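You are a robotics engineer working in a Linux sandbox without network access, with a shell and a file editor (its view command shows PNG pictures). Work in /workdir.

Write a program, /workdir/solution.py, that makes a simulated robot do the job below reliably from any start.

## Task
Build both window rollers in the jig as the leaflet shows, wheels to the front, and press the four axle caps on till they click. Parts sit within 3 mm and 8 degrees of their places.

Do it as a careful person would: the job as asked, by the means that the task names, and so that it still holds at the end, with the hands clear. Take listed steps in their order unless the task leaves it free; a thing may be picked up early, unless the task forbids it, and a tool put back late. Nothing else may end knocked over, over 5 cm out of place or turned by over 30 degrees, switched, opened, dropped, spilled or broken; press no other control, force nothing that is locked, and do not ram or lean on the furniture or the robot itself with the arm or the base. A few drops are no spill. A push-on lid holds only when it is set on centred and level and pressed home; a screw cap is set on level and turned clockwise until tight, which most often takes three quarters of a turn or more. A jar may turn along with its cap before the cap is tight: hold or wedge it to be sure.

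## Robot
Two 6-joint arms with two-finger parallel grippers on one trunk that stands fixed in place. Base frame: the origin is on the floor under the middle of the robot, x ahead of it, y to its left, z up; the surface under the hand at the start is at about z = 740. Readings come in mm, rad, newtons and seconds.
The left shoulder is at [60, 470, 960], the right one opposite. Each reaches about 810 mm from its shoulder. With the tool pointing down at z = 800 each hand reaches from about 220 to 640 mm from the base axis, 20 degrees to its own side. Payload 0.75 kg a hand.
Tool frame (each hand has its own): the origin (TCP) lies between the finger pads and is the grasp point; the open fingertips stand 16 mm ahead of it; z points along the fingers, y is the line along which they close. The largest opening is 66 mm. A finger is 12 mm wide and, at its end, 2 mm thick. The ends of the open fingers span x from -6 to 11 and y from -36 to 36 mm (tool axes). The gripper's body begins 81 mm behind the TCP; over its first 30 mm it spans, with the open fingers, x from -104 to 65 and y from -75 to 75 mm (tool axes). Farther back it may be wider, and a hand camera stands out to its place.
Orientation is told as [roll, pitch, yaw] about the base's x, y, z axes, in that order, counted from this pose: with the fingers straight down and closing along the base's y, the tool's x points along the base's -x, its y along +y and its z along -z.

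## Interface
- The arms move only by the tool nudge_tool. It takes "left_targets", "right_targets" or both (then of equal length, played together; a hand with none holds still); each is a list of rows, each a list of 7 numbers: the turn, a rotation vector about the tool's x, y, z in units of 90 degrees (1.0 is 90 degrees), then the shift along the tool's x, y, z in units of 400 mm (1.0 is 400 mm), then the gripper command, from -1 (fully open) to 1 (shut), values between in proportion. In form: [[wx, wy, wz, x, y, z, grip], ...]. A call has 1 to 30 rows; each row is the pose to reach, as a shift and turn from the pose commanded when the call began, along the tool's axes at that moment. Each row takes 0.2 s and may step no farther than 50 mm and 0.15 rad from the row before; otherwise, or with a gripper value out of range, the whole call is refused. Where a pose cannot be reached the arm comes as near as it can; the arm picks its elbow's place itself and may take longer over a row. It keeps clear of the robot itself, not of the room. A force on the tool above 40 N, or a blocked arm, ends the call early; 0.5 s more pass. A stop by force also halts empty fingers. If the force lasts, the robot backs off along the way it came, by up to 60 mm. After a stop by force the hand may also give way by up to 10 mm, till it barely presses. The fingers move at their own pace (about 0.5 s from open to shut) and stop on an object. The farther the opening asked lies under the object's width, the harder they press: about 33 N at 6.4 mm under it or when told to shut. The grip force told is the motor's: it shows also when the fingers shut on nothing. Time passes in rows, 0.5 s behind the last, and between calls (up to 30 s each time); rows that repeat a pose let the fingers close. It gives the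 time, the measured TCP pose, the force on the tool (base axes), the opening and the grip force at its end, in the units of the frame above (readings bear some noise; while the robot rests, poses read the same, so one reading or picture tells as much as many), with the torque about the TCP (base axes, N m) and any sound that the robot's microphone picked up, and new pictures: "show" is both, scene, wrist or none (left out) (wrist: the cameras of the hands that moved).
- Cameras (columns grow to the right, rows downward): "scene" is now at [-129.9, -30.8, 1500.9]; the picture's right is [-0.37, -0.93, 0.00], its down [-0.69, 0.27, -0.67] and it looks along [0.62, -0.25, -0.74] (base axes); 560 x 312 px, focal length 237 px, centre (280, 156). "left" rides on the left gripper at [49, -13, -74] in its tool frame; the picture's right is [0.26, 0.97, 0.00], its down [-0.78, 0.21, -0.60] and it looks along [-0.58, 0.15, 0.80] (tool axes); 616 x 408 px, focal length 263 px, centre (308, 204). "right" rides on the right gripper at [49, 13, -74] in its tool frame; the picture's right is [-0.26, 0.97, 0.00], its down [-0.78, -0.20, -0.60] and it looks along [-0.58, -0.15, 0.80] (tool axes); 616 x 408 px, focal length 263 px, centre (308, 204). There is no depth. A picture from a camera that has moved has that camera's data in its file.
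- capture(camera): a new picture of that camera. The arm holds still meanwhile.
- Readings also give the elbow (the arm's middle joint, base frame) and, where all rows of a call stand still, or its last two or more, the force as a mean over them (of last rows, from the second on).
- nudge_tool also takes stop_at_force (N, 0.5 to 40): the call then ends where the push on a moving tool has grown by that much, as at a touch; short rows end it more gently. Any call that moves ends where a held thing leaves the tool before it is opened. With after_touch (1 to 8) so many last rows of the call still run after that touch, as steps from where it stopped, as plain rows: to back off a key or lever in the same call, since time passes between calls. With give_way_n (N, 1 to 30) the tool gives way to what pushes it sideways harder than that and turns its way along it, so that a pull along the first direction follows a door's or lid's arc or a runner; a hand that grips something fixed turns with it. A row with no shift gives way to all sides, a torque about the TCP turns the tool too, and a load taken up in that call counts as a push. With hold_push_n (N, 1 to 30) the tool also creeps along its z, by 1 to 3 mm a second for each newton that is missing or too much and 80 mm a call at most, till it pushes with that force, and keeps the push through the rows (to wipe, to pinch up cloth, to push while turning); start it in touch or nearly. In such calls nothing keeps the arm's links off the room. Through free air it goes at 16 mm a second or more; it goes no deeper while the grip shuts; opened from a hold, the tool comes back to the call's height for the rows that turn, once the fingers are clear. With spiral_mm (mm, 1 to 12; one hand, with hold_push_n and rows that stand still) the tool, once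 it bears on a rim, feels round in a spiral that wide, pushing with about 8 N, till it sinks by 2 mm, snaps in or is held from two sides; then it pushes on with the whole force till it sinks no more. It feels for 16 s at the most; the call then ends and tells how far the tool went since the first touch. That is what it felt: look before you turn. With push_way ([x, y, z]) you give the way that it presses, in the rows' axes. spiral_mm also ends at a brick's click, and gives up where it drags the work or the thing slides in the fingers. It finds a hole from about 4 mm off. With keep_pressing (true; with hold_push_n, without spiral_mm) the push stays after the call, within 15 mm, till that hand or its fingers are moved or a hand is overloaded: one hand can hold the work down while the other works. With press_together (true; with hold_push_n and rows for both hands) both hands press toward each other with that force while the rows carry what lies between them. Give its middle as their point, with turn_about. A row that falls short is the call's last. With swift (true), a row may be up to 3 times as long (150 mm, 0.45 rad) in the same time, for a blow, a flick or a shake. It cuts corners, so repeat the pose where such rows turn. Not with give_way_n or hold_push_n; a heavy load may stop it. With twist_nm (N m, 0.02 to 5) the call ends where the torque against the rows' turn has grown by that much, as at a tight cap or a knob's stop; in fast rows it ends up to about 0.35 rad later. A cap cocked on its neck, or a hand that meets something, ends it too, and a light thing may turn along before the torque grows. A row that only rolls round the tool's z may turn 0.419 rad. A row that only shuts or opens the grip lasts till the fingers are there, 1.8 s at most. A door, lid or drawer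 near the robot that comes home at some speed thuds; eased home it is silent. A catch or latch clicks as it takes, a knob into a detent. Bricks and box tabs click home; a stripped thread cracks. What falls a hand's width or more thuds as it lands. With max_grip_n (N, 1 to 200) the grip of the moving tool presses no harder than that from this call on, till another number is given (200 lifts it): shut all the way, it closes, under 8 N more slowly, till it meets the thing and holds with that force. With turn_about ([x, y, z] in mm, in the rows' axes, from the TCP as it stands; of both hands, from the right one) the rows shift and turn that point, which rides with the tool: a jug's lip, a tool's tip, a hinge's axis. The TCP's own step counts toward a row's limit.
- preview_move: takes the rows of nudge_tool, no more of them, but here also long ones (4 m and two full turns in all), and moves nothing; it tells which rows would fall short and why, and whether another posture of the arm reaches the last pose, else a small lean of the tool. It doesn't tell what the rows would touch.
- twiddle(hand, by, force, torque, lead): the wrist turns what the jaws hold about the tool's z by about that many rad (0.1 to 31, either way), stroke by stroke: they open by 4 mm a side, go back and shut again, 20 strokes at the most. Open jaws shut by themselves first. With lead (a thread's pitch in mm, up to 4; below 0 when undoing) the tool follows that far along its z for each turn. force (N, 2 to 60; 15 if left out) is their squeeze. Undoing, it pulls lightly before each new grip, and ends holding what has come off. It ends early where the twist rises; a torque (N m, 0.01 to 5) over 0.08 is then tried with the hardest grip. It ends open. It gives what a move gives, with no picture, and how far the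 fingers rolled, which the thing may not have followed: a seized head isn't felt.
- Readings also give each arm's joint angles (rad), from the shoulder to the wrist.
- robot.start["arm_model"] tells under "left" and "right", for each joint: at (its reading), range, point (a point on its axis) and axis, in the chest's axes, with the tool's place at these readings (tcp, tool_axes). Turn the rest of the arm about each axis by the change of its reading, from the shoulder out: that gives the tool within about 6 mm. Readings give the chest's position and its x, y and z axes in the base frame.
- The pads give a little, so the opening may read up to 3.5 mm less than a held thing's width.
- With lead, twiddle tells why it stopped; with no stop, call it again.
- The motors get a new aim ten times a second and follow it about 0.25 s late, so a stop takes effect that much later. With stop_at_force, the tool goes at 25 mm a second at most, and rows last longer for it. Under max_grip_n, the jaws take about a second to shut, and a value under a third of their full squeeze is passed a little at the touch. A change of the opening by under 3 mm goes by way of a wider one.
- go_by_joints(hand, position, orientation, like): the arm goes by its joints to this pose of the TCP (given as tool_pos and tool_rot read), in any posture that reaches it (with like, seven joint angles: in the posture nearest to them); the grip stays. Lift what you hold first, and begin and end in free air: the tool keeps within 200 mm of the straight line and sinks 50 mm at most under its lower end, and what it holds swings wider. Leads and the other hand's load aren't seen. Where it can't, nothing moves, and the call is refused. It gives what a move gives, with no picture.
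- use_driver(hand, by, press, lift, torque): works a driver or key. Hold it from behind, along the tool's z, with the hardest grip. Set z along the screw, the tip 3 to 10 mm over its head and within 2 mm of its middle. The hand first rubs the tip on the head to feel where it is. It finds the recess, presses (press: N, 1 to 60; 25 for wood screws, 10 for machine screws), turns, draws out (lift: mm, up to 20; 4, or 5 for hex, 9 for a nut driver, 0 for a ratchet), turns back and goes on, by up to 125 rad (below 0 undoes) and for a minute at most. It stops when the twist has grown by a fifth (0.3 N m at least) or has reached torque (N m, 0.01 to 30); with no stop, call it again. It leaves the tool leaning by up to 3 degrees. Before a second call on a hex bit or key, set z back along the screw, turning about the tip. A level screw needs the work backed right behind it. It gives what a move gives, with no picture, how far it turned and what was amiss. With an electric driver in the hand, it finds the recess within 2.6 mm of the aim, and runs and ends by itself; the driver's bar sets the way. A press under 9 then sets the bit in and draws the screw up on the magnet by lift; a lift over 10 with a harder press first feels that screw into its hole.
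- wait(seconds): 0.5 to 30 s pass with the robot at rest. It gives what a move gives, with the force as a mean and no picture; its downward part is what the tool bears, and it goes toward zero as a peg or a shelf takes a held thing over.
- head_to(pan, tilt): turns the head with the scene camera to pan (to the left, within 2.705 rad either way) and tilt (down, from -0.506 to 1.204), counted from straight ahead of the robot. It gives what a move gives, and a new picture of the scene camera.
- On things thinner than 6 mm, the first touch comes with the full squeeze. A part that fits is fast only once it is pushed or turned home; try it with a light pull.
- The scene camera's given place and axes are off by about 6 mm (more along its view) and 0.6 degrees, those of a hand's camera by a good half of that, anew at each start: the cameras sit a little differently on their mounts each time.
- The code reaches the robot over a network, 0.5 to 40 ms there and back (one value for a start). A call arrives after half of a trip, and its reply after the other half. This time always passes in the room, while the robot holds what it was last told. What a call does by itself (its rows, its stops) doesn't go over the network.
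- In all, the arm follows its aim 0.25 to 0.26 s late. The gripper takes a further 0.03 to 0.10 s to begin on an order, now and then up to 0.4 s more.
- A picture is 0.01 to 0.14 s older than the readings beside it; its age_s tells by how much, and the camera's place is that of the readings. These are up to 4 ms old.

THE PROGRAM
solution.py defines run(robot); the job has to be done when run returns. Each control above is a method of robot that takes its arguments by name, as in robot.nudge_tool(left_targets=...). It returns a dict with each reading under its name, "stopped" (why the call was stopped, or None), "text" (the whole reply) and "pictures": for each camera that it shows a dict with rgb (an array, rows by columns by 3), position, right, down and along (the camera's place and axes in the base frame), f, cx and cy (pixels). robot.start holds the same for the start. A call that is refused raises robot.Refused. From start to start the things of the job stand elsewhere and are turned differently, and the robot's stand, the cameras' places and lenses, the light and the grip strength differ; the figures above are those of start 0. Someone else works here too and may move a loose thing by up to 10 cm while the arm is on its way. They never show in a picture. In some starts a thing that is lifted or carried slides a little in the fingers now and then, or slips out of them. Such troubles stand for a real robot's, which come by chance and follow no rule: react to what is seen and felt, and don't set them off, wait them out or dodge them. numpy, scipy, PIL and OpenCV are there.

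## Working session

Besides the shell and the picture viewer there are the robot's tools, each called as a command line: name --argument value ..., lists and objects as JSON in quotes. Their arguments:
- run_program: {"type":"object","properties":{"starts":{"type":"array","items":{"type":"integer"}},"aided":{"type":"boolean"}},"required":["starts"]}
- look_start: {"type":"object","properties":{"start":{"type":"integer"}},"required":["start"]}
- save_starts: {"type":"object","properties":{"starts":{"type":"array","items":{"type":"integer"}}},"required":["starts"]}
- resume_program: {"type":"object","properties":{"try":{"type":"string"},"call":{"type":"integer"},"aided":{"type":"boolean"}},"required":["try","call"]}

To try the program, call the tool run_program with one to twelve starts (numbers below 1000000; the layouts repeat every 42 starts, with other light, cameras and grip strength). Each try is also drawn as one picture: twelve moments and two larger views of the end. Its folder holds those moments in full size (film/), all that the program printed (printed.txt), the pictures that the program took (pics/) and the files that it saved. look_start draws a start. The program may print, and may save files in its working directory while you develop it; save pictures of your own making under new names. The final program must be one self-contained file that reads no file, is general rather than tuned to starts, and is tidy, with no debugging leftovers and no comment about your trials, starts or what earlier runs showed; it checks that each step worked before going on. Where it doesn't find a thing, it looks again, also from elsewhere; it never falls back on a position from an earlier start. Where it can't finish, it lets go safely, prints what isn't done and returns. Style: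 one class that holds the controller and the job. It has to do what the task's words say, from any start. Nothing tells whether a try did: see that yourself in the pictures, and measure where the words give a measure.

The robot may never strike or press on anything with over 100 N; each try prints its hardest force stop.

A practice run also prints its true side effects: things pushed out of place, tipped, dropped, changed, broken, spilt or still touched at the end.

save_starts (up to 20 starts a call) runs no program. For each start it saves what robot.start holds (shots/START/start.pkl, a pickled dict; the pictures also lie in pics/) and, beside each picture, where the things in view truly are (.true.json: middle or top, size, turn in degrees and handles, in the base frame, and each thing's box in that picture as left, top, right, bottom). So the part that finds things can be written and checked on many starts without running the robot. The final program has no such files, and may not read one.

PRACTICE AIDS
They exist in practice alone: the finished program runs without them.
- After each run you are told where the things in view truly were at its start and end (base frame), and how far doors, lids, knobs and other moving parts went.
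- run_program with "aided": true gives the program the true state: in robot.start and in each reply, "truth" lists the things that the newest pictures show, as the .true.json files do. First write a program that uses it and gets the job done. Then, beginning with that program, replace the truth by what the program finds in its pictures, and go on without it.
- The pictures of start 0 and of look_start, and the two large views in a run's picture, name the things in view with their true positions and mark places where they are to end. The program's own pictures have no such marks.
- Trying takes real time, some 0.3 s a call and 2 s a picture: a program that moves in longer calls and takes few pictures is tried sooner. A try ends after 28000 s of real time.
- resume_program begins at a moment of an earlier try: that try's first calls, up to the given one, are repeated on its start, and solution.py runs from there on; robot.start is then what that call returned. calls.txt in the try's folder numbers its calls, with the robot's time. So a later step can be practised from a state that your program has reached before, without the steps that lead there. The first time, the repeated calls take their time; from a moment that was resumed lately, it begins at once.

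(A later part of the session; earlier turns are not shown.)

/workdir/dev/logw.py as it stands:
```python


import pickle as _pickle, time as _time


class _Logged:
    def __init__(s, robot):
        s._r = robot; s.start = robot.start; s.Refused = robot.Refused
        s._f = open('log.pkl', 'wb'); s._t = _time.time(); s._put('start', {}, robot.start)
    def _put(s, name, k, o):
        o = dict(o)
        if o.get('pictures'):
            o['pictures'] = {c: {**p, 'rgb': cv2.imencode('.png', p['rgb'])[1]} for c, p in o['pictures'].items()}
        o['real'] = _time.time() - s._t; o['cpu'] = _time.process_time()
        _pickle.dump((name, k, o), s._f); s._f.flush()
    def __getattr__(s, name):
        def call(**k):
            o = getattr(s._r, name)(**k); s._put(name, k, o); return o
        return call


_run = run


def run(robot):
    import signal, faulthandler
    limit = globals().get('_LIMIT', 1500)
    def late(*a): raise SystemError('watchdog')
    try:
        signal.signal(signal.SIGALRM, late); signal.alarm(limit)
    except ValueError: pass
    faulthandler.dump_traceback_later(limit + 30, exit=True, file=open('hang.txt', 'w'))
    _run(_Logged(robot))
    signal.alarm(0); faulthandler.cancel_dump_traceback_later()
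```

View /workdir/runs/017_start2/film.png

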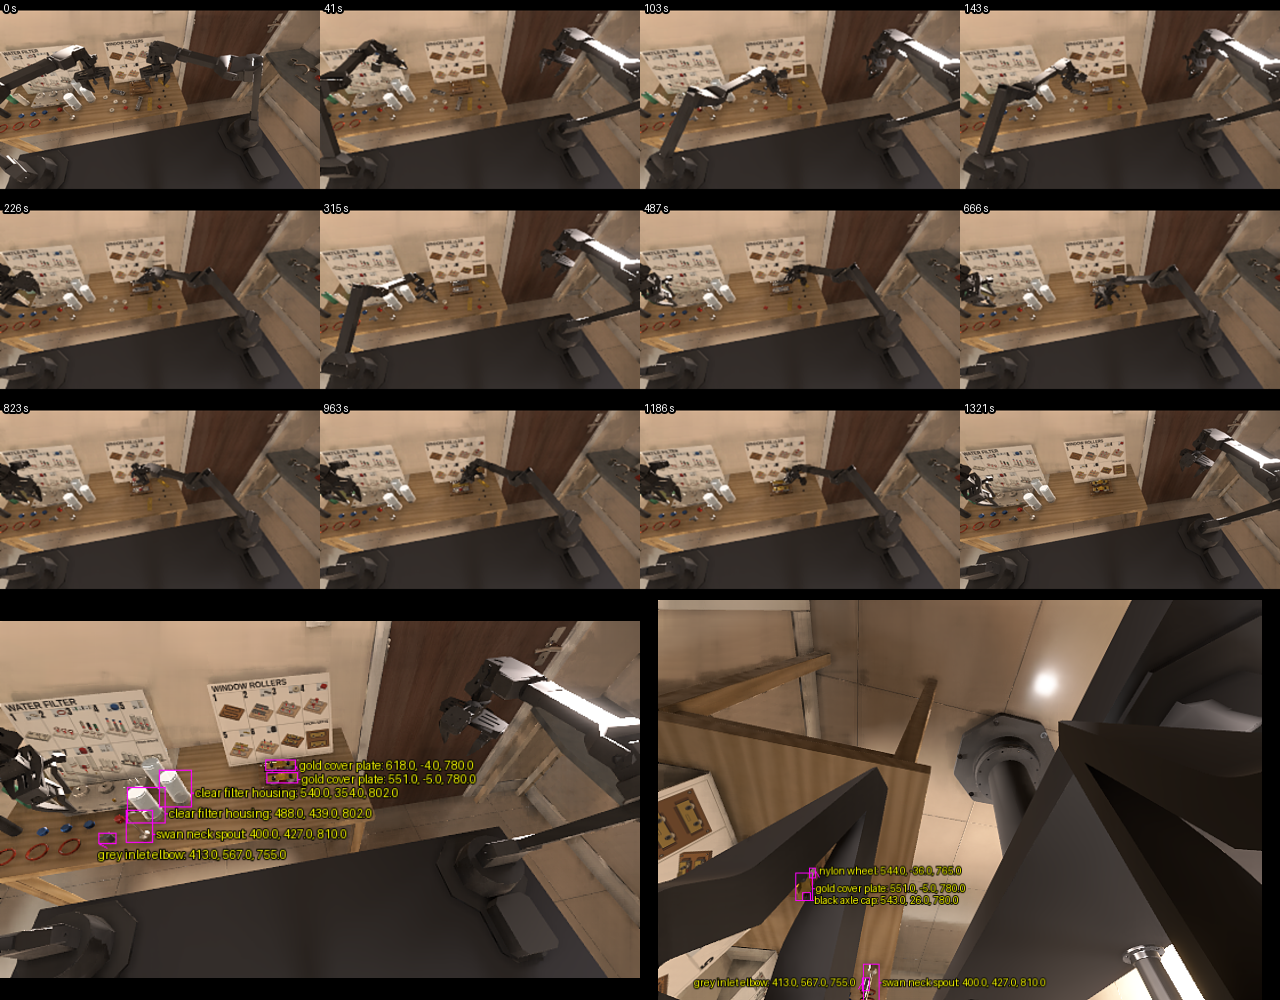

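```bash
cd /workdir && ls && wc -l src/*.py dev/*.py && cat build.sh
```

```text
__pycache__
build.sh
dev
pics
runs
shots
solution.py
src
start0
tmp
view
    37 src/find.py
   760 src/job.py
   133 src/kin.py
   123 src/plan.py
   113 src/shapes.py
   201 src/vision.py
    53 dev/ana.py
   102 dev/ba.py
    44 dev/ba2.py
    58 dev/ba3.py
    28 dev/ba4.py
    27 dev/base0.py
    35 dev/base1.py
    16 dev/col.py
    61 dev/collect.py
    66 dev/collect2.py
    30 dev/err.py
    29 dev/err2.py
    20 dev/exp1.py
    60 dev/fing.py
    59 dev/hooks.py
    32 dev/kin.py
    12 dev/lay.py
    18 dev/lay2.py
    16 dev/lg.py
    34 dev/logw.py
     2 dev/long.py
     6 dev/only.py
     8 dev/ortho.py
    22 dev/plantest.py
    38 dev/replay.py
    60 dev/shape0.py
   137 dev/shapes_dim.py
    12 dev/sheet.py
     4 dev/survey.py
    19 dev/t1.py
    11 dev/t10.py
    20 dev/t11.py
    23 dev/t12.py
    11 dev/t13.py
    39 dev/t14.py
    13 dev/t15.py
    16 dev/t16.py
    12 dev/t17.py
    22 dev/t18.py
    22 dev/t19.py
     4 dev/t2.py
    19 dev/t20.py
    22 dev/t21.py
    18 dev/t22.py
    17 dev/t23.py
    17 dev/t24.py
    18 dev/t25.py
     6 dev/t26.py
    26 dev/t27.py
    12 dev/t28.py
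    22 dev/t29.py
    37 dev/t3.py
    31 dev/t30.py
    14 dev/t4.py
     6 dev/t5.py
    60 dev/t6.py
     4 dev/t7.py
    18 dev/t8.py
    53 dev/t9.py
    22 dev/v1.py
    22 dev/vw.py
    15 dev/zoom.py
  3127 total
#!/bin/bash
cd /workdir
if [ "$1" = final ]; then cat src/kin.py src/shapes.py src/vision.py src/find.py src/plan.py src/job.py > solution.py
else cat src/kin.py src/shapes.py src/vision.py src/find.py src/plan.py src/job.py dev/hooks.py $@ dev/logw.py > solution.py; fi
python3 -m py_compile solution.py && wc -l solution.py
```

```bash
cd /workdir && sed -n 1,520p src/job.py
```

```text
SLACK = np.array([0.7, 0.7, 0.7, 0.004, 0.004, 0.004])
ARM_SPREAD = np.r_[np.radians([1, 0.8, 0.8, 3, 2.5, 2.5]), 5, 4, 3, SLACK, 2.6, 2.6, 5, 0.005, 0.005, 0.005]
STIFFNESS = np.array([43.0, 265.0, 227.0, 10.0, 37.0, 10.4])
MOUNT = {hand: frame(Rotation.from_matrix([[side * 0.2559, -0.7757, -0.5769], [0.9667, side * 0.2053, side * 0.1528],
                                           [0, -0.5967, 0.8024]]).as_matrix(), [48.56, -side * 12.9, -73.5])
         for hand, side in zip(HANDS, (1, -1))}
WIDE, CARRY = 66.0, 66.0
OUTLOOKS = (((-60, 60), (-160, 60), (-170, 250), (-50, 210), (90, 290)), ((-80, 0), (-160, -40), (-160, -180), (-10, -180)))


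class Mishap(Exception):
    """A step did not work out; the hand is to be freed and the step planned anew."""


class RollerBuilder:
    """Builds both rollers, with one Kalman filter over the arms' errors and the poses of all things."""

    def __init__(self, robot):
        self.robot, self.reading, self.chance = robot, robot.start, np.random.default_rng(0)
        self.clicks, self.mishaps, self.troubled = 0, 0, False
        self.arms = [SimpleNamespace(name=hand, slot=slice(21 * k, 21 * k + 21), error=np.zeros(21), aim=None,
                                     opening=WIDE, load=None, play=np.zeros((2, 6)), seen_from=np.zeros(6), parked=False,
                                     calibrated=False)
                     for k, hand in enumerate(HANDS)]
        self.spread = np.diag(np.tile(ARM_SPREAD, 2) ** 2)
        self.things, self.jig = [], None

    # What is believed about the arms and the things.

    def joints(self, arm):
        return read_joints(self.reading, arm.name)

    def tool(self, arm, q=None):
        """Where the tool truly is at these joint readings."""
        pose = forward(arm.name, (self.joints(arm) if q is None else q) + arm.error[:6])[0]
        return shifted(pose, arm.error[9:15] + np.r_[arm.error[6:9], 0, 0, 0])

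    def joints_for(self, arm, pose):
        return inverse(arm.name, shifted(pose, -arm.error[9:15] - np.r_[arm.error[6:9], 0, 0, 0])) - arm.error[:6]

    def mount(self, arm):
        return MOUNT[arm.name] @ frame(turn(arm.error[18:]), arm.error[15:18])

    def new_thing(self, kind, shape, pose, spread, holder=None):
        size = len(self.spread)
        self.spread = np.pad(self.spread, (0, 6))
        thing = SimpleNamespace(kind=kind, shape=shape, slot=slice(size, size + 6), seat=None, misses=0, score=0.0)
        self.believe(thing, pose, spread, holder)
        return thing

    def believe(self, thing, pose, spread, holder=None, on=None):
        """Starts afresh with a thing's pose: in the tool's axes if it has a holder, tied to the thing it is on."""
        thing.pose, thing.holder = pose, holder
        tie = lever(pose[:3, 3] - on.pose[:3, 3]) if on else np.zeros((6, 6))
        self.spread[thing.slot] = tie @ self.spread[(on or thing).slot]
        self.spread[:, thing.slot] = self.spread[:, (on or thing).slot] @ tie.T
        self.loosen(thing, spread)

    def loosen(self, thing, spread):
        self.spread[thing.slot, thing.slot] += np.diag(np.square(spread))

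    def expect(self, arm, thing):
        """A thing's pose in the camera's axes, and how it changes with everything that is uncertain."""
        slopes, own, eye = np.zeros((6, len(self.spread))), np.zeros((6, 21)), self.mount(arm)
        if not thing.holder:
            q, point = self.joints(arm), thing.pose[:3, 3]
            tool = self.tool(arm, q)
            eye = tool @ eye
            own[:, :15] = np.c_[jacobian(arm.name, q + arm.error[:6], point), np.eye(6, 3), lever(point - tool[:3, 3])]
        pose, back = np.linalg.inv(eye) @ thing.pose, np.kron(np.eye(2), eye[:3, :3].T)
        slopes[:, thing.slot], slopes[:, arm.slot] = back, -back @ own - np.pad(lever(pose[:3, 3]), ((0, 0), (15, 0)))
        return pose, slopes

    def hiding(self, arm, view, thing):
        """The shapes that may hide a thing, with their poses in the camera's axes."""
        places = [(other, (np.linalg.inv(self.mount(arm)) if other.holder else view.back) @ other.pose)
                  for other in [thing] + self.things]
        way = places[0][1][:3, 3] / np.linalg.norm(places[0][1][:3, 3])
        return [(other.shape, place) for other, place in places if other is not thing and other is not self.jig
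                and np.linalg.norm(np.cross(place[:3, 3], way)) < thing.shape.radius + other.shape.radius + 10]

    def sight(self, arm, view, thing, start=None):
        """Matches a thing in a picture, by a search or from a start; the fit tells whether it is good."""
        pose, slopes = self.expect(arm, thing)
        spread = slopes @ self.spread @ slopes.T + bias(thing.shape, pose)
        if start is None:
            fit = match(view, thing.shape, pose, spread, self.hiding(arm, view, thing), thing.kind != 'fingers')
        else:
            fit = refine(view, thing.shape, pose, spread, twist_between(pose, start), self.hiding(arm, view, thing))
        if fit:
            fit.slopes, fit.expected, fit.good = slopes, spread, fit.score > 0.38 and fit.surprise < 6
        return fit

    def locate(self, arm, view, things):
        """Matches still things as one shape, which is harder to mistake than any of them, for the camera's pose."""
        sets = [visible_edges(view, thing.shape, view.back @ thing.pose, self.hiding(arm, view, thing), 0.01, False)
                for thing in things]
        middle = np.vstack([edges.points for edges in sets]).mean(0)
        pose, slopes = self.expect(arm, things[0])
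        slopes, scene, pose = lever(middle - pose[:3, 3]) @ slopes, merged(sets, middle), frame(np.eye(3), middle)
        spread = slopes @ self.spread @ slopes.T + np.diag(np.repeat([0.3, 0.002], 3) ** 2)
        fit = match(view, scene, pose, spread, tries=3)
        if fit and fit.score < 0.6:
            other = match(view, scene, pose, spread + np.diag(np.repeat([4, 0.02], 3) ** 2), tries=3)
            if other and other.score > max(0.5, fit.score + 0.08):
                self.spread[arm.slot, arm.slot] += np.diag((0.5 * ARM_SPREAD) ** 2)
                fit = other
        return fit.pose @ np.linalg.inv(pose) @ view.back if fit and fit.score > 0.45 else None

    def learn(self, fit):
        gain = self.spread @ fit.slopes.T @ np.linalg.inv(fit.expected)
        self.spread = self.spread - gain @ (fit.expected - fit.spread) @ gain.T
        self.spread = (self.spread + self.spread.T) / 2
        step = gain @ fit.twist
        for arm in self.arms:
            arm.error = arm.error + step[arm.slot]
        for thing in self.things:
            thing.pose = shifted(thing.pose, step[thing.slot])

    def picture(self, arm):
        """A new picture of the hand's camera; what was learnt about the last posture alone fades."""
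        self.drive(arm, [arm.aim], show='wrist')
        view, q = prepare(self.reading['pictures'][arm.name]), self.joints(arm)
        view.mask = finger_mask(view, self.mount(arm), self.reading[arm.name + '_grip_width'])
        kept = 0.99 * np.exp(-np.linalg.norm((q - arm.seen_from) * (2, 2, 2, 1, 1, 1)) / 1.5)
        slack = slice(arm.slot.start + 9, arm.slot.start + 15)
        arm.error[9:15] *= kept
        self.spread[slack] *= kept
        self.spread[:, slack] *= kept
        self.spread[slack, slack] += np.diag((1 - kept ** 2) * SLACK ** 2)
        arm.seen_from = q
        view.back = np.linalg.inv(self.tool(arm) @ self.mount(arm))
        return view

    def recognise(self, arm, view, thing, start):
        """The fit of a known thing; one that is free to move is given up for a better fit close by."""
        fit = start is not None and self.sight(arm, view, thing, start)
        if not fit or not fit.good or fit.score < 0.55:
            fit = self.sight(arm, view, thing)
        if fit and not thing.seat and not thing.holder:
            rival = match(view, thing.shape, fit.pose, doubt_on_bench(view, thing.kind, 3), self.hiding(arm, view, thing))
            if rival and rival.score > max(0.5, fit.good * (fit.score + 0.04)):
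                self.loosen(thing, [5, 5, 0, 0, 0, 0.05 * (len(thing.shape.boxes) > 0)])
                fit = self.sight(arm, view, thing, rival.pose)
        return fit

    def look(self, arm, view=None):
        """Matches all things near the camera, the plainest first, and looks for those that are missing."""
        view = view or self.picture(arm)
        shown = [thing for thing in self.things if not thing.holder and self.in_view(arm, view, thing)]
        shown.sort(key=lambda thing: ('plate', 'wheel', 'spacer', 'cap', 'housing', 'jig').index(thing.kind))
        back = self.locate(arm, view, shown) if len(shown) > 1 else None
        for thing in self.things:
            thing.score = 0.0
        for thing in shown + [arm.load] * bool(arm.load):
            fit = self.recognise(arm, view, thing, None if back is None or thing.holder else back @ thing.pose)
            if fit and fit.good:
                self.learn(fit)
                thing.misses, thing.score = 0, fit.score
            elif fit and fit.edges.share > 0.6:
                thing.misses += 1
        self.things = [thing for thing in self.things if thing.misses < 2 or not self.is_loose(thing)]
        view.back = np.linalg.inv(self.tool(arm) @ self.mount(arm))
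        for thing in sorted(filter(self.is_loose, self.things), key=lambda thing: (thing.shape.radius, thing.score)):
            if any(other is not thing and not other.holder and overlaps(other, thing) for other in self.things):
                self.forget(thing)
        self.discover(arm, view, [kind for kind in KINDS if self.missing(kind)])
        return view

    def in_view(self, arm, view, thing):
        pose = view.back @ thing.pose
        return (np.linalg.norm(pose[:3, 3]) < (560 if thing is self.jig else 450)
                and visible_edges(view, thing.shape, pose, self.hiding(arm, view, thing), 4.0).share > 0.2)

    def forget(self, thing):
        self.things = [other for other in self.things if other is not thing]

    def is_loose(self, thing):
        return thing is not self.jig and not thing.seat and not thing.holder

    def missing(self, kind):
        return sum(thing.kind == kind for thing in self.things) < (4 if kind in ('wheel', 'cap') else 2)

    def discover(self, arm, view, kinds, cell=1.5):
        """Adds the parts of these kinds that the picture shows where nothing was known to be."""
        if not kinds:
            return
        (near, far), (right, left) = BENCH_AREA
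        grid = np.moveaxis(np.mgrid[near:far:cell, right:left:cell, 5:6], 0, -1)[:, :, 0]
        places, eye = apply(self.jig.pose, grid), np.linalg.inv(view.back @ self.jig.pose)[:3, 3]
        back, points = view.back, apply(view.back, places)
        pixels = project(view, points)
        usable = (points[..., 2] > 20) & (pixels > 0).all(-1) & (pixels < view.size - 1).all(-1)
        usable &= ~lookup(view.mask, pixels) & (np.linalg.norm(points, axis=-1) < min(560, 2.2 * eye[2]))
        usable[usable] = ~covered(BENCH, eye, grid[usable], 0)
        for kind in kinds:
            usable &= lookup(self.reliefs()[1], places[..., 1::-1] + (900, 0)) == 0
            if usable.sum() < 1000:
                return
            turns, radius = KINDS[kind].turns, SHAPES[kind].radius
            yaws = np.arange(0, np.pi, max(0.13, 5 / radius)) if turns <= 2 else [0.0]
            for cell_at, yaw in patches(view, pixels, usable, kind, cell, yaws):
                fit = best_way_round(view, kind, back @ flat(*places[cell_at][:2], TABLE, yaw), 3.0)
                if fit and fit.score > 0.53 and fit.edges.share > 0.65:
                    self.add(arm, view, kind, fit)

    def add(self, arm, view, kind, fit):
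        """Takes a thing that was found standing on the bench into the filter."""
        pose, eye = np.linalg.inv(view.back) @ fit.pose, np.linalg.inv(view.back)[:3, 3]
        place = eye + (pose[:3, 3] - eye) * (TABLE - eye[2]) / (pose[2, 3] - eye[2])
        turning = 0.001 if kind in ('wheel', 'cap') else 0.1
        thing = self.new_thing(kind, SHAPES[kind], flat(*place, yaw_of(pose)), [30, 30, 0.1, 0.001, 0.001, turning])
        self.things.append(thing)
        fit = self.sight(arm, view, thing, fit.pose)
        if fit and fit.good and not any(overlaps(other, thing) for other in self.things[:-1] if not other.holder):
            self.learn(fit)
            thing.score = fit.score
            view.back = np.linalg.inv(self.tool(arm) @ self.mount(arm))
            return thing
        return self.forget(thing)

    def reliefs(self, without=None):
        placed = [(thing.shape, thing.pose) for thing in self.things if not thing.holder and thing is not without]
        return relief(placed + [(BENCH, self.jig.pose if self.jig else flat(470, -100, TABLE))])

    # Moving the arms.

    def call(self, name, **arguments):
        try:
            self.reading = getattr(self.robot, name)(**arguments)
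        except self.robot.Refused as refusal:
            raise Mishap(str(refusal)) from refusal
        for sounds in re.findall('heard:.*', self.reading['text']):
            self.clicks += sounds.count('snap') - sounds.count('pop')

    def sync(self, arm, q):
        """Goes by the joints, after which the arm's aim is known exactly."""
        pose, like = forward(arm.name, q)[0], np.insert(q * SENSE[arm.name], 2, 0)
        self.call('go_by_joints', hand=arm.name, position=pose[:3, 3].tolist(), like=like.tolist(),
                  orientation=Rotation.from_matrix(pose[:3, :3] @ DOWN).as_euler('xyz').tolist())
        arm.aim = q

    def drive(self, arm, aims, **options):
        """Sends joint aims as rows."""
        for first in range(0, len(aims), 20):
            batch = np.array(aims[first:first + 20])
            steps = np.linalg.inv(forward(arm.name, arm.aim)[0]) @ forward(arm.name, batch)[0]
            rows = np.c_[turn_of(steps[:, :3, :3]) / (np.pi / 2), steps[:, :3, 3] / 400,
                         np.full(len(batch), 1 - 2 * arm.opening / WIDE)]
            self.call('nudge_tool', **{arm.name + '_targets': rows.tolist()}, **options)
            arm.aim = batch[-1]
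            if self.reading['stopped'] or 'out of reach' in self.reading['text']:
                arm.aim = self.joints(arm)
                raise Mishap('the %s arm was stopped: %s' % (arm.name, self.reading['stopped'] or 'out of reach'))

    def glide(self, arm, aims, pace=40.0):
        """Eases the aim along a path of joint aims, at up to pace millimetres a row."""
        aims = np.vstack([arm.aim, aims])
        poses = forward(arm.name, aims)[0]
        shifts = np.linalg.norm(np.diff(poses[:, :3, 3], axis=0), axis=1) / pace
        turns = np.linalg.norm(turn_of(poses[1:, :3, :3] @ np.swapaxes(poses[:-1, :3, :3], 1, 2)), axis=1) / 0.125
        length = np.r_[0, np.cumsum(np.max([shifts, turns, np.abs(np.diff(aims, axis=0)).max(1) / 0.2], 0) + 1e-9)]
        count = int(length[-1]) + 4
        speeds = np.minimum(1, 0.4 * np.arange(1, count + 1)) * np.r_[np.ones(count - 3), 0.6, 0.25, 0.05]
        marks = np.r_[np.cumsum(speeds) / speeds.sum(), 1] * length[-1]
        self.drive(arm, np.stack([np.interp(marks, length, column) for column in aims.T], 1))

    def follow(self, arm, path, pace=40.0, free=True):
        """Leads the joints' readings along a path, aiming past it by what friction holds back."""
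        ahead, back = friction_lag(arm.name, path[1:])
        ways, lag = np.diff(path, axis=0), path[0] - arm.aim
        lags = np.where(ways > 1e-6, ahead + arm.play[0], np.where(ways < -1e-6, back + arm.play[1], lag))
        self.glide(arm, np.stack([path[:-1] - lags, path[1:] - lags], 1).reshape(-1, 6), pace)
        if free:
            surprise = np.clip(self.joints(arm) - path[-1], -0.008, 0.008) * (0.8, 0.8, 0.8, 0.3, 0.3, 0.3)
            arm.play = np.clip(arm.play + surprise * [ways[-1] > 1e-6, ways[-1] < -1e-6], -0.02, 0.02)

    def slide(self, arm, point, goal, wrist=None, pace=15.0, free=True):
        """Takes a point of the tool straight to a goal with the three large joints, while the wrist goes to its angles."""
        q = self.joints(arm)
        start, path = apply(self.tool(arm, q), point[None])[0], [q]
        count = 1 + int(np.linalg.norm(goal - start) / 12)
        for share in np.arange(1, count + 1) / count:
            q = np.r_[q[:3], path[0][3:] + (0 if wrist is None else share * (wrist - path[0][3:]))]
            for _ in range(3):
                now = apply(self.tool(arm, q), point[None])[0]
                slopes = jacobian(arm.name, q + arm.error[:6], now)[:3, :3]
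                q = q + np.r_[np.linalg.solve(slopes, start + share * (goal - start) - now), 0, 0, 0]
            path.append(q)
        if not 0.3 < q[2] < 3:
            raise Mishap('the %s arm cannot reach' % arm.name)
        self.follow(arm, np.array(path), pace, free)

    def poise(self, arm, goal, height, point=TIP, level_at=None):
        """Brings the tool over a pose, turned so that it will have that pose's axes at the height level_at."""
        wrist = self.joints_for(arm, raised(goal, height if level_at is None else level_at))[3:]
        if not np.isfinite(wrist).all():
            raise Mishap('the %s arm cannot reach' % arm.name)
        self.slide(arm, point, apply(goal, point[None])[0] + height * UP, wrist)

    def rise(self, arm, height):
        """Lifts the fingertips straight to this height over the bench."""
        tool = self.tool(arm)
        tip = apply(tool, TIP[None])[0]
        lift = TABLE + height - tip[2]
        wrist = self.joints_for(arm, raised(tool, lift))[3:]
        if lift > 1:
            self.slide(arm, TIP, tip + lift * UP, wrist if np.isfinite(wrist).all() else None, free=False)

    def set_opening(self, arm, opening):
        arm.opening = min(opening, WIDE)
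        self.drive(arm, [arm.aim] * 3)
        return self.reading[arm.name + '_grip_width']

    def routes(self, arm, goal):
        """Joint paths to a posture, low ones first; those that keep a load level come before the others."""
        start, share = self.joints(arm), np.linspace(0, 1, 41)
        first, last = self.tool(arm, start), self.tool(arm, goal)
        swing = np.arctan2(last[1, 1], last[0, 1]) - np.arctan2(first[1, 1], first[0, 1])
        bump = np.minimum(1, 1.6 * np.sin(np.pi * share))
        for lift in (0, 30, 70, 130, 200):
            for angle in swing + np.array([0, -2, 2]) * np.pi:
                rest = turn_of(about(2, -angle) @ last[:3, :3] @ first[:3, :3].T)
                rots = about(2, share * angle) @ Rotation.from_rotvec(np.outer(share, rest)).as_matrix() @ first[:3, :3]
                line = first[:3, 3] + np.outer(share, last[:3, 3] - first[:3, 3])
                path = self.joints_for(arm, raised(frame(rots, line), lift * bump))
                if np.isfinite(awkwardness(path[1:-1])).all() and np.abs(np.diff(path, axis=0)).max() < 0.3:
                    yield path
            yield start + np.outer(share, goal - start) - np.outer(bump * lift / 550, [0, 1, 0, 0, 0, 0])

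    def fly(self, arm, goal, parking=False):
        """Moves to a posture by the first route that is clear, after the other arm has made room."""
        if not np.isfinite(goal).all():
            raise Mishap('the %s arm cannot reach' % arm.name)
        for other in self.arms:
            if other is not arm and not other.parked and not parking:
                self.park(other)
        heights, best = self.reliefs()[2], (np.inf, None)
        own = finger_points(self.reading[arm.name + '_grip_width'])
        if arm.load:
            own = np.vstack([own, apply(arm.load.pose, arm.load.shape.points[::5])])
        for path in self.routes(arm, goal):
            tools = self.tool(arm, path)
            gaps = clearance(heights, np.concatenate([apply(tools, own), body_points(arm.name, path, tools)], 1))
            best = min(best, ((gaps < 10).sum(), path), key=lambda item: item[0])
            if not best[0]:
                break
        if best[0] > 5:
            raise Mishap('no clear way for the %s arm' % arm.name)
        arm.parked = False
        self.follow(arm, best[1])
        arm.parked = parking

    def park(self, arm):
        rest = inverse(arm.name, frame(DOWN, SHOULDER[arm.name] + (270, 0, 70)))
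        self.fly(arm, np.r_[rest[:5], np.clip(self.joints(arm)[5], -2, 2)], parking=True)

    # Planning.

    def costs(self, arm, kind, poses, maps, seated=False):
        """For each pose of a part and each of its grips: the least cost over the part's symmetry, and that tool pose."""
        facts = KINDS[kind]
        spins = flat(0, 0, 0, np.arange(facts.turns) * 2 * np.pi / facts.turns)
        tools = poses[:, None, None] @ spins @ np.array([grip.pose for grip in facts.grips])[:, None]
        openings = np.array([grip.width + 5 if seated else grip.opening for grip in facts.grips])
        q = self.joints_for(arm, tools)
        cost = np.maximum(awkwardness(q), awkwardness(self.joints_for(arm, raised(tools, CARRY))))
        for some in np.array_split(np.argwhere(np.isfinite(cost)), 1 + cost.size // 8000):
            at = tuple(some.T)
            fingers = apply(tools[at], finger_points(openings[at[1]]))
            body = np.concatenate([body_points(arm.name, q[at], tools[at]),
                                   apply(raised(tools[at], 30), finger_points(WIDE)[::3])], 1)
            clear = (clearance(maps[0], fingers) > 0) & (clearance(maps[1], body) > 5)
            close = 0.5 * (clearance(maps[1], fingers) < 0) + 1.5 * (clearance(maps[2], body) < 9)
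            cost[at] += np.where(clear, close, np.inf)
        best = cost.argmin(2)
        return cost.min(2), np.take_along_axis(tools, best[..., None, None, None], 2)[:, :, 0]

    def free_spots(self, part, maps):
        """Poses on the bench where a part can be put down to be taken anew."""
        turns = KINDS[part.kind].turns
        x, y, yaw = np.mgrid[-195:50:30, -225:260:30, 0:2 * np.pi / turns:np.pi / 6].reshape(3, -1)
        spots = self.jig.pose @ flat(x, y, 0, yaw)
        points = apply(spots, part.shape.points[::4] * (1, 1, 0))
        on_bench = (points[..., :2] - self.jig.pose[:2, 3] > np.array(BENCH_AREA)[:, 0] + 22).all((1, 2))
        return spots[on_bench & (clearance(maps[2], points) > -2)]

    def plan(self, kind, parts, seats):
        """The cheapest next move of a part: straight to a seat, or to a spot from which it can get there."""
        facts, maps, plans = KINDS[kind], self.reliefs(), []
        extra = np.array([grip.cost + self.chance.uniform(0, 0.5 * self.mishaps) for grip in facts.grips])
        sources = np.array([part.pose for part in parts])
        goals = raised(np.array([seat.on.pose @ seat.pose for seat in seats]), facts.release)
        takes = [self.costs(arm, kind, sources, maps) for arm in self.arms]
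        puts = [self.costs(arm, kind, goals, maps, True) for arm in self.arms]

        def consider(cost, number, part, grip, tool, seat, goal):
            arm = self.arms[number]
            plans.append(SimpleNamespace(cost=cost + 0.3 * (arm.parked), arm=arm, part=parts[part], seat=seat,
                                         grip=facts.grips[grip], goal=goal, put=tool,
                                         take=np.linalg.inv(sources[part]) @ takes[number][1][part, grip]))

        for number in (0, 1):
            total = takes[number][0][:, None] + puts[number][0] + extra
            part, seat, grip = np.unravel_index(total.argmin(), total.shape)
            consider(total.min(), number, part, grip, puts[number][1][seat, grip], seats[seat], goals[seat])
        for part in range(len(parts)) if min(plan.cost for plan in plans) > 2.5 else ():
            maps = self.reliefs(parts[part])
            spots = self.free_spots(parts[part], maps)
            stops = [self.costs(arm, kind, spots, maps) for arm in self.arms]
            onward = np.min([(stop[0] + put[0].min(0) + extra).min(1) for stop, put in zip(stops, puts)], 0)
            for number in (0, 1):
                total = takes[number][0][part] + stops[number][0] + extra + np.minimum(onward, 20)[:, None] + 1.5
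                spot, grip = np.unravel_index(total.argmin(), total.shape)
                consider(total.min(), number, part, grip, stops[number][1][spot, grip], None, spots[spot])
        best = min(plans, key=lambda plan: plan.cost)
        if not np.isfinite(best.cost):
            raise Mishap('no way to take a %s' % kind)
        return best

    # Finding the jig and the parts.

    def handiest(self, arm, own, point, margin):
        """The best posture that brings a point of the tool to a place and keeps clear by a margin, if there is one."""
        rots = leaning(*np.mgrid[0:2 * np.pi:np.pi / 12, 0.1:0.75:0.1].reshape(2, -1))
        tools = frame(rots, point - rots @ own)
        q = self.joints_for(arm, tools)
        cost = awkwardness(q) + 0.3 * np.abs(q - self.joints(arm)).sum(1) + 4 * (1 + rots[:, 2, 2])
        q, tools, cost = (each[np.isfinite(cost)] for each in (q, tools, cost))
        points = np.concatenate([apply(tools, finger_points(WIDE)), body_points(arm.name, q, tools)], 1)
        cost[clearance(self.reliefs()[2], points) < margin] = np.inf
        return q[cost.argmin()] if np.isfinite(cost).any() else None

    def look_at(self, arm, point, distance):
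        """Takes a picture of a point from about that far beyond the fingers, if the arm can."""
        q = self.handiest(arm, (-0.2 * distance, 0, distance), point, 20)
        if q is None:
            return None
        arm.opening = WIDE
        self.fly(arm, q)
        view = self.picture(arm)
        if not arm.calibrated:
            self.calibrate(arm, view)
        return view

    def calibrate(self, arm, view):
        """Finds the camera's place on the hand from how it sees the open fingers."""
        fingers = self.new_thing('fingers', finger_shape(WIDE), np.eye(4), [0.2, 0.2, 0.3, 0.002, 0.002, 0.002], arm)
        fit = self.sight(arm, view, fingers)
        if fit and fit.good:
            self.learn(fit)
            arm.calibrated = True
            view.mask = finger_mask(view, self.mount(arm), WIDE)
            view.back = np.linalg.inv(self.tool(arm) @ self.mount(arm))

    def find_jig(self, view, around, step, spread):
        """The best fit of the jig in a picture, sought from a grid of places."""
        axes = np.kron(np.eye(2), view.back[:3, :3])
        fits = [match(view, SHAPES['jig'], view.back @ around @ flat(x, y, 0), axes @ np.diag(spread) ** 2 @ axes.T)
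                for x, y in step * np.mgrid[-1:2, -2:3].reshape(2, -1).T]
        return max((fit for fit in fits if fit and fit.edges.share > 0.5 and fit.score > 0.42),
                   key=lambda fit: fit.score, default=None)

    def spot_jig(self):
        """Finds roughly where the jig stands, which tells where the bench and the leaflet are."""
        for x, y in ((560, 20), (510, -70), (510, 70)):
            for arm in self.arms:
                view = self.look_at(arm, np.array([x, y, TABLE]), 290)
                fit = view and self.find_jig(view, flat(530, 0, TABLE), 65, [18, 18, 10, 0.05, 0.05, 0.06])
                if fit:
                    self.jig = SimpleNamespace(pose=flat(*(np.linalg.inv(view.back) @ fit.pose)[:2, 3], TABLE))
                    return self.look(arm, view)
        raise Mishap('the jig was not found')

    def measure_jig(self):
        """Measures the jig from near by, with a camera whose place is known from the parts around it."""
        rough = self.jig.pose
        for distance in (170, 140, 220):
            for arm in sorted(self.arms, key=lambda arm: arm.parked):
                view = self.look_at(arm, rough[:3, 3], distance)
                fit = view and self.find_jig(self.look(arm, view), rough, 14, [7, 7, 1.5, 0.006, 0.006, 0.03])
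                jig = fit and fit.score > 0.5 and self.add(arm, view, 'jig', fit)
                if jig:
                    self.jig = jig
                    return
        raise Mishap('the jig could not be measured')

    def survey(self):
        """Finds the parts and the jig, and brings both cameras into agreement with them."""
        self.spread, self.things, self.jig = np.diag(np.tile(ARM_SPREAD, 2) ** 2), [], None
        for arm in self.arms:
            arm.error, arm.calibrated = np.zeros(21), False
            self.sync(arm, self.joints(arm))
        self.spot_jig()
        for arm, spots in zip(self.arms, OUTLOOKS):
            for x, y in spots:
                view = self.look_at(arm, self.jig.pose[:3, 3] + (x, y, 0), 220)
                if view:
                    self.look(arm, view)
        self.measure_jig()

    def search(self, kind):
        """Looks over the bench, first under the hand, until no part of a kind is missing."""
        near = self.tool(min(self.arms, key=lambda arm: arm.parked))[:3, 3] * (1, 1, 0) + TABLE * UP
        spots = sorted((self.jig.pose[:3, 3] + (x, y, 0) for side in OUTLOOKS for x, y in side),
                       key=lambda spot: np.linalg.norm(spot - near))
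        for spot, distance in [(near, 180)] + [(spot, far) for far in (150, 230) for spot in spots]:
            if not self.missing(kind):
                return
            for arm in sorted(self.arms, key=lambda arm: np.linalg.norm(spot - SHOULDER[arm.name]) + 150 * arm.parked):
                view = self.look_at(arm, spot, distance)
                if view:
                    self.look(arm, view)
                    break

    # Taking a part and putting it down.

    def miss(self, arm, goal, height, point):
```

```bash
cd /workdir && sed -n 520,760p src/job.py
```

```text
    def miss(self, arm, goal, height, point):
        return apply(goal, point[None])[0] + height * UP - apply(self.tool(arm), point[None])[0]

    def sink(self, arm, goal, height, point, pace=8.0, free=True):
        """Takes a point of the tool to that height over its goal, and tells at which height it has come to rest."""
        self.slide(arm, point, apply(goal, point[None])[0] + height * UP, pace=pace, free=free)
        return -self.miss(arm, goal, 0, point)[2]

    def confirm(self, arm, part):
        """Looks at a loose part before it is taken, and makes sure which way round it lies."""
        view = self.look(arm)
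        fit = best_way_round(view, part.kind, view.back @ part.pose, 1.0)
        if not part.score or not fit or abs(yaw_of(np.linalg.inv(view.back @ part.pose) @ fit.pose)) > 1:
            self.forget(part)
            self.discover(arm, view, [part.kind])
            raise Mishap('a %s is not where it was seen' % part.kind)

    def pick(self, plan):
        arm, part, grip = plan.arm, plan.part, plan.grip
        arm.opening = WIDE
        self.fly(arm, self.joints_for(arm, raised(part.pose @ plan.take, CARRY)))
        self.confirm(arm, part)
        self.poise(arm, part.pose @ plan.take, 32)
        self.confirm(arm, part)
        self.set_opening(arm, grip.opening)
        goal = part.pose @ plan.take
        self.poise(arm, goal, 17, level_at=0)
        self.sink(arm, goal, 11, TIP)
        for height in (0.3, 0, 0):
            if self.sink(arm, goal, height, TIP, free=False) < 0.9:
                break
        if (np.abs(self.miss(arm, goal, 0, TIP)) > (3.5, 3.5, 2.5)).any():
            raise Mishap('the fingers did not get down to the %s' % part.kind)
        width = self.set_opening(arm, 0)
        if not max(grip.width - 4.5, 0.4) < width < grip.width + 2:
            raise Mishap('the %s is not in the fingers' % part.kind)
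        held = np.linalg.inv(self.tool(arm)) @ part.pose
        held[1, 3] -= apply(held @ plan.take, TIP[None])[0, 1]
        self.believe(part, held, [0.8, 0.4, 0.6, 0.02, 0.03, 0.03], arm)
        arm.load, arm.width, arm.source = part, width, goal
        self.rise(arm, max(40, tip_height(goal) + 25))
        self.look_holding(arm)

    def holds(self, arm):
        return self.reading[arm.name + '_grip_width'] > arm.width - min(4, arm.width / 2)

    def look_holding(self, arm):
        """Looks at the load and what lies under it; a load that has slid in the fingers is sought anew."""
        load = arm.load
        self.loosen(load, [0.3, 0.1, 0.3, 0.005, 0.01, 0.005])
        view = self.look(arm)
        if not self.holds(arm):
            raise Mishap('the %s slipped out' % load.kind)
        if not load.score:
            self.loosen(load, [2.5, 0.5, 2.5, 0.05, 0.15, 0.05])
            self.look(arm, view)
        if not load.score:
            raise Mishap('the %s cannot be seen in the fingers' % load.kind)

    def goal_of(self, plan):
        """The tool's pose with its load at the target, as both are believed to be now."""
        target, held = plan.seat.on.pose @ plan.seat.pose if plan.seat else plan.goal, plan.part.pose
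        step = 2 * np.pi / KINDS[plan.part.kind].turns
        spin = step * np.round(yaw_of(np.linalg.inv(target) @ plan.put @ held) / step)
        return target @ flat(0, 0, 0, spin) @ np.linalg.inv(held)

    def align(self, plan, entry):
        """Brings the load to just over its entry, by sight."""
        arm, part = plan.arm, plan.part
        for attempt in range(4):
            self.poise(arm, self.goal_of(plan), entry + 11, part.pose[:3, 3], entry)
            self.look_holding(arm)
            goal = raised(self.goal_of(plan), entry)
            gap = twist_between(self.tool(arm, np.r_[self.joints_for(arm, goal)[:3], self.joints(arm)[3:]]), goal)
            if np.linalg.norm(gap[3:]) < max(0.6 / part.shape.radius, 0.012):
                break
        self.lower(plan, entry + 6.5, True)
        self.look_holding(arm)
        self.lower(plan, entry + 2.5, True)

    def lower(self, plan, height, free=False):
        return self.sink(plan.arm, self.goal_of(plan), height, plan.part.pose[:3, 3], 4, free)

    def press(self, arm, point, clicks):
        """Presses straight down with a point of the tool, harder and harder, until there have been so many clicks."""
        q, rest = self.joints(arm), arm.aim
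        give = -jacobian(arm.name, q + arm.error[:6], apply(self.tool(arm), point[None])[0])[2] / 1000 / STIFFNESS
        for force in (4, 7, 10, 13, 16, 20):
            if self.clicks < clicks:
                self.glide(arm, [rest + force * give], 6)
        self.glide(arm, [0.65 * rest + 0.35 * arm.aim], 15)
        return self.clicks >= clicks

    def insert(self, plan):
        """Lowers the load from over its entry into its seat, and tells whether it got there."""
        facts, clicks = KINDS[plan.part.kind], self.clicks + 1
        if self.lower(plan, max(facts.entry - 5.5, facts.release - 2)) > facts.entry - 1.2:
            return False
        if plan.part.kind == 'cap':
            return self.press(plan.arm, plan.part.pose[:3, 3], clicks)
        return any(self.lower(plan, facts.release - 1.5) < facts.release + 2.3 for attempt in range(2))

    def release(self, plan):
        arm, part = plan.arm, plan.part
        part.pose, part.seat, arm.load = self.tool(arm) @ part.pose, plan.seat, None
        if plan.seat:
            self.believe(part, self.seated_pose(part), [0.7, 0.7, 2.5, 0.04, 0.04, 0.02], on=plan.seat.on)
        else:
            self.believe(part, flat(*part.pose[:2, 3], TABLE, yaw_of(part.pose)), [1.5, 1.5, 0.1, 0.001, 0.001, 0.03])
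        self.set_opening(arm, plan.grip.width + 5)
        self.rise(arm, CARRY)
        self.set_opening(arm, WIDE)
        self.look(arm)

    def seated_pose(self, part):
        step, target = 2 * np.pi / KINDS[part.kind].turns, part.seat.on.pose @ part.seat.pose
        return target @ flat(0, 0, 0, step * np.round(yaw_of(np.linalg.inv(target) @ part.pose) / step))

    def place(self, plan):
        arm, part = plan.arm, plan.part
        self.rise(arm, CARRY)
        self.fly(arm, self.joints_for(arm, raised(plan.put, min(CARRY, CARRY + 8 - tip_height(plan.put)))))
        self.look_holding(arm)
        if not plan.seat:
            self.poise(arm, self.goal_of(plan), 12, part.pose[:3, 3], 0)
            self.lower(plan, 1)
            self.lower(plan, -2)
            return self.release(plan)
        for attempt in range(4):
            self.align(plan, KINDS[part.kind].entry)
            if self.insert(plan) and self.holds(arm):
                self.release(plan)
                return self.check_seat(arm, part)
        raise Mishap('the %s does not go in' % part.kind)

    def sits(self, part):
        gap = np.abs(twist_between(self.seated_pose(part), part.pose))
        return part.score and (gap < (2, 2, 2.5 + 15 / part.shape.radius, 0.08, 0.08, 0.1)).all()

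    def check_seat(self, arm, part):
        """Makes sure that a part sits, from elsewhere too if need be; one that is seen not to is to be taken anew."""
        for distance in (70, 110):
            view = not self.sits(part) and self.look_at(arm, self.seated_pose(part)[:3, 3], distance)
            if view:
                self.loosen(part, [2, 2, 4, 0.08, 0.08, 0.04])
                self.look(arm, view)
        if part.score and not self.sits(part):
            part.seat = None
            raise Mishap('the %s does not sit right' % part.kind)
        pose = part.pose if part.score else self.seated_pose(part)
        pose = flat(*pose[:2, 3], self.seated_pose(part)[2, 3], yaw_of(pose))
        self.believe(part, pose, [0.3, 0.3, 0.1, 0.001, 0.001, 0.005], on=part.seat.on)

    def tamp(self, cap):
        """Presses on a cap from above with the shut fingertips."""
        top = np.array([[0, 0, cap.shape.height]])
        for arm in sorted(self.arms, key=lambda arm: arm.parked):
            q = self.handiest(arm, HEEL, apply(cap.pose, top)[0] + 30 * UP, 10)
            if q is not None:
                self.fly(arm, q)
                self.look(arm)
                self.set_opening(arm, 0)
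                rot = self.tool(arm)[:3, :3]
                for height in (10, 4, -1):
                    self.sink(arm, frame(rot, apply(cap.pose, top)[0] - rot @ HEEL), height, HEEL, 4, height > 0)
                self.press(arm, HEEL, self.clicks + 1)
                self.rise(arm, CARRY + 10)
                return self.set_opening(arm, WIDE)

    # The job.

    def free_hand(self, arm):
        """After a mishap: puts a load back where it was taken, and gets the hand up and open."""
        load, arm.load = arm.load, None
        if load:
            self.forget(load)
            if self.holds(arm):
                self.rise(arm, CARRY + 12)
                self.fly(arm, self.joints_for(arm, raised(arm.source, CARRY)))
                self.poise(arm, arm.source, 12, level_at=0)
                self.sink(arm, arm.source, 0, TIP, 4, False)
        self.set_opening(arm, self.reading[arm.name + '_grip_width'] + 6)
        self.rise(arm, CARRY + 12)
        self.set_opening(arm, WIDE)
        self.sync(arm, self.joints(arm))

    def attempt(self, step, *arguments):
        """Takes a step with free hands, and tells whether it worked."""
        try:
            for arm in self.arms:
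                if self.troubled and not arm.parked:
                    self.free_hand(arm)
            self.troubled = False
            step(*arguments)
        except Mishap as mishap:
            print('That did not work:', mishap)
            self.troubled, self.mishaps = True, self.mishaps + 1
        return not self.troubled

    def move_part(self, kind, seats):
        """Takes one part of a kind to one of these seats, or to a better place for that."""
        self.search(kind)
        parts = [thing for thing in self.things if thing.kind == kind and self.is_loose(thing)]
        if not parts:
            raise Mishap('no %s was found' % kind)
        plan = self.plan(kind, [part for part in parts if part.pose[2, 3] > TABLE + 8] or parts, seats)
        self.pick(plan)
        self.place(plan)

    def fill(self, kind):
        """One step of the leaflet: a part of this kind goes to each of its seats. Tells how many stay empty."""
        facts, self.mishaps = KINDS[kind], 0
        seats = [SimpleNamespace(on=thing, pose=pose) for thing in self.things if thing.kind == facts.on for pose in facts.seats]
        for attempt in range(4 * len(seats) + 8):
            if seats and self.mishaps < 10:
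                self.attempt(self.move_part, kind, seats)
            seats = [seat for seat in seats if not any(thing.seat is seat for thing in self.things)]
        return len(seats)

    def assemble(self):
        """Follows the leaflet as far as it can, and tells what is not done."""
        if not any(self.attempt(self.survey) for attempt in range(3)):
            return 'the jig was not found, so nothing is built'
        for kind in KINDS:
            empty = self.fill(kind)
            if empty:
                return '%d of the %ss, and all that comes after them in the leaflet' % (empty, kind)
        for cap in 2 * [thing for thing in self.things[::-1] if thing.kind == 'cap']:
            if self.clicks < 4:
                self.attempt(self.tamp, cap)
        return '%d of the caps did not click' % (4 - self.clicks) if self.clicks < 4 else None

    def build(self):
        undone = self.assemble()
        for arm in self.arms:
            any(self.attempt(self.park, arm) for attempt in range(3))
        print('Not done: ' + undone if undone else 'Both rollers are built.')


def run(robot):
    RollerBuilder(robot).build()
```

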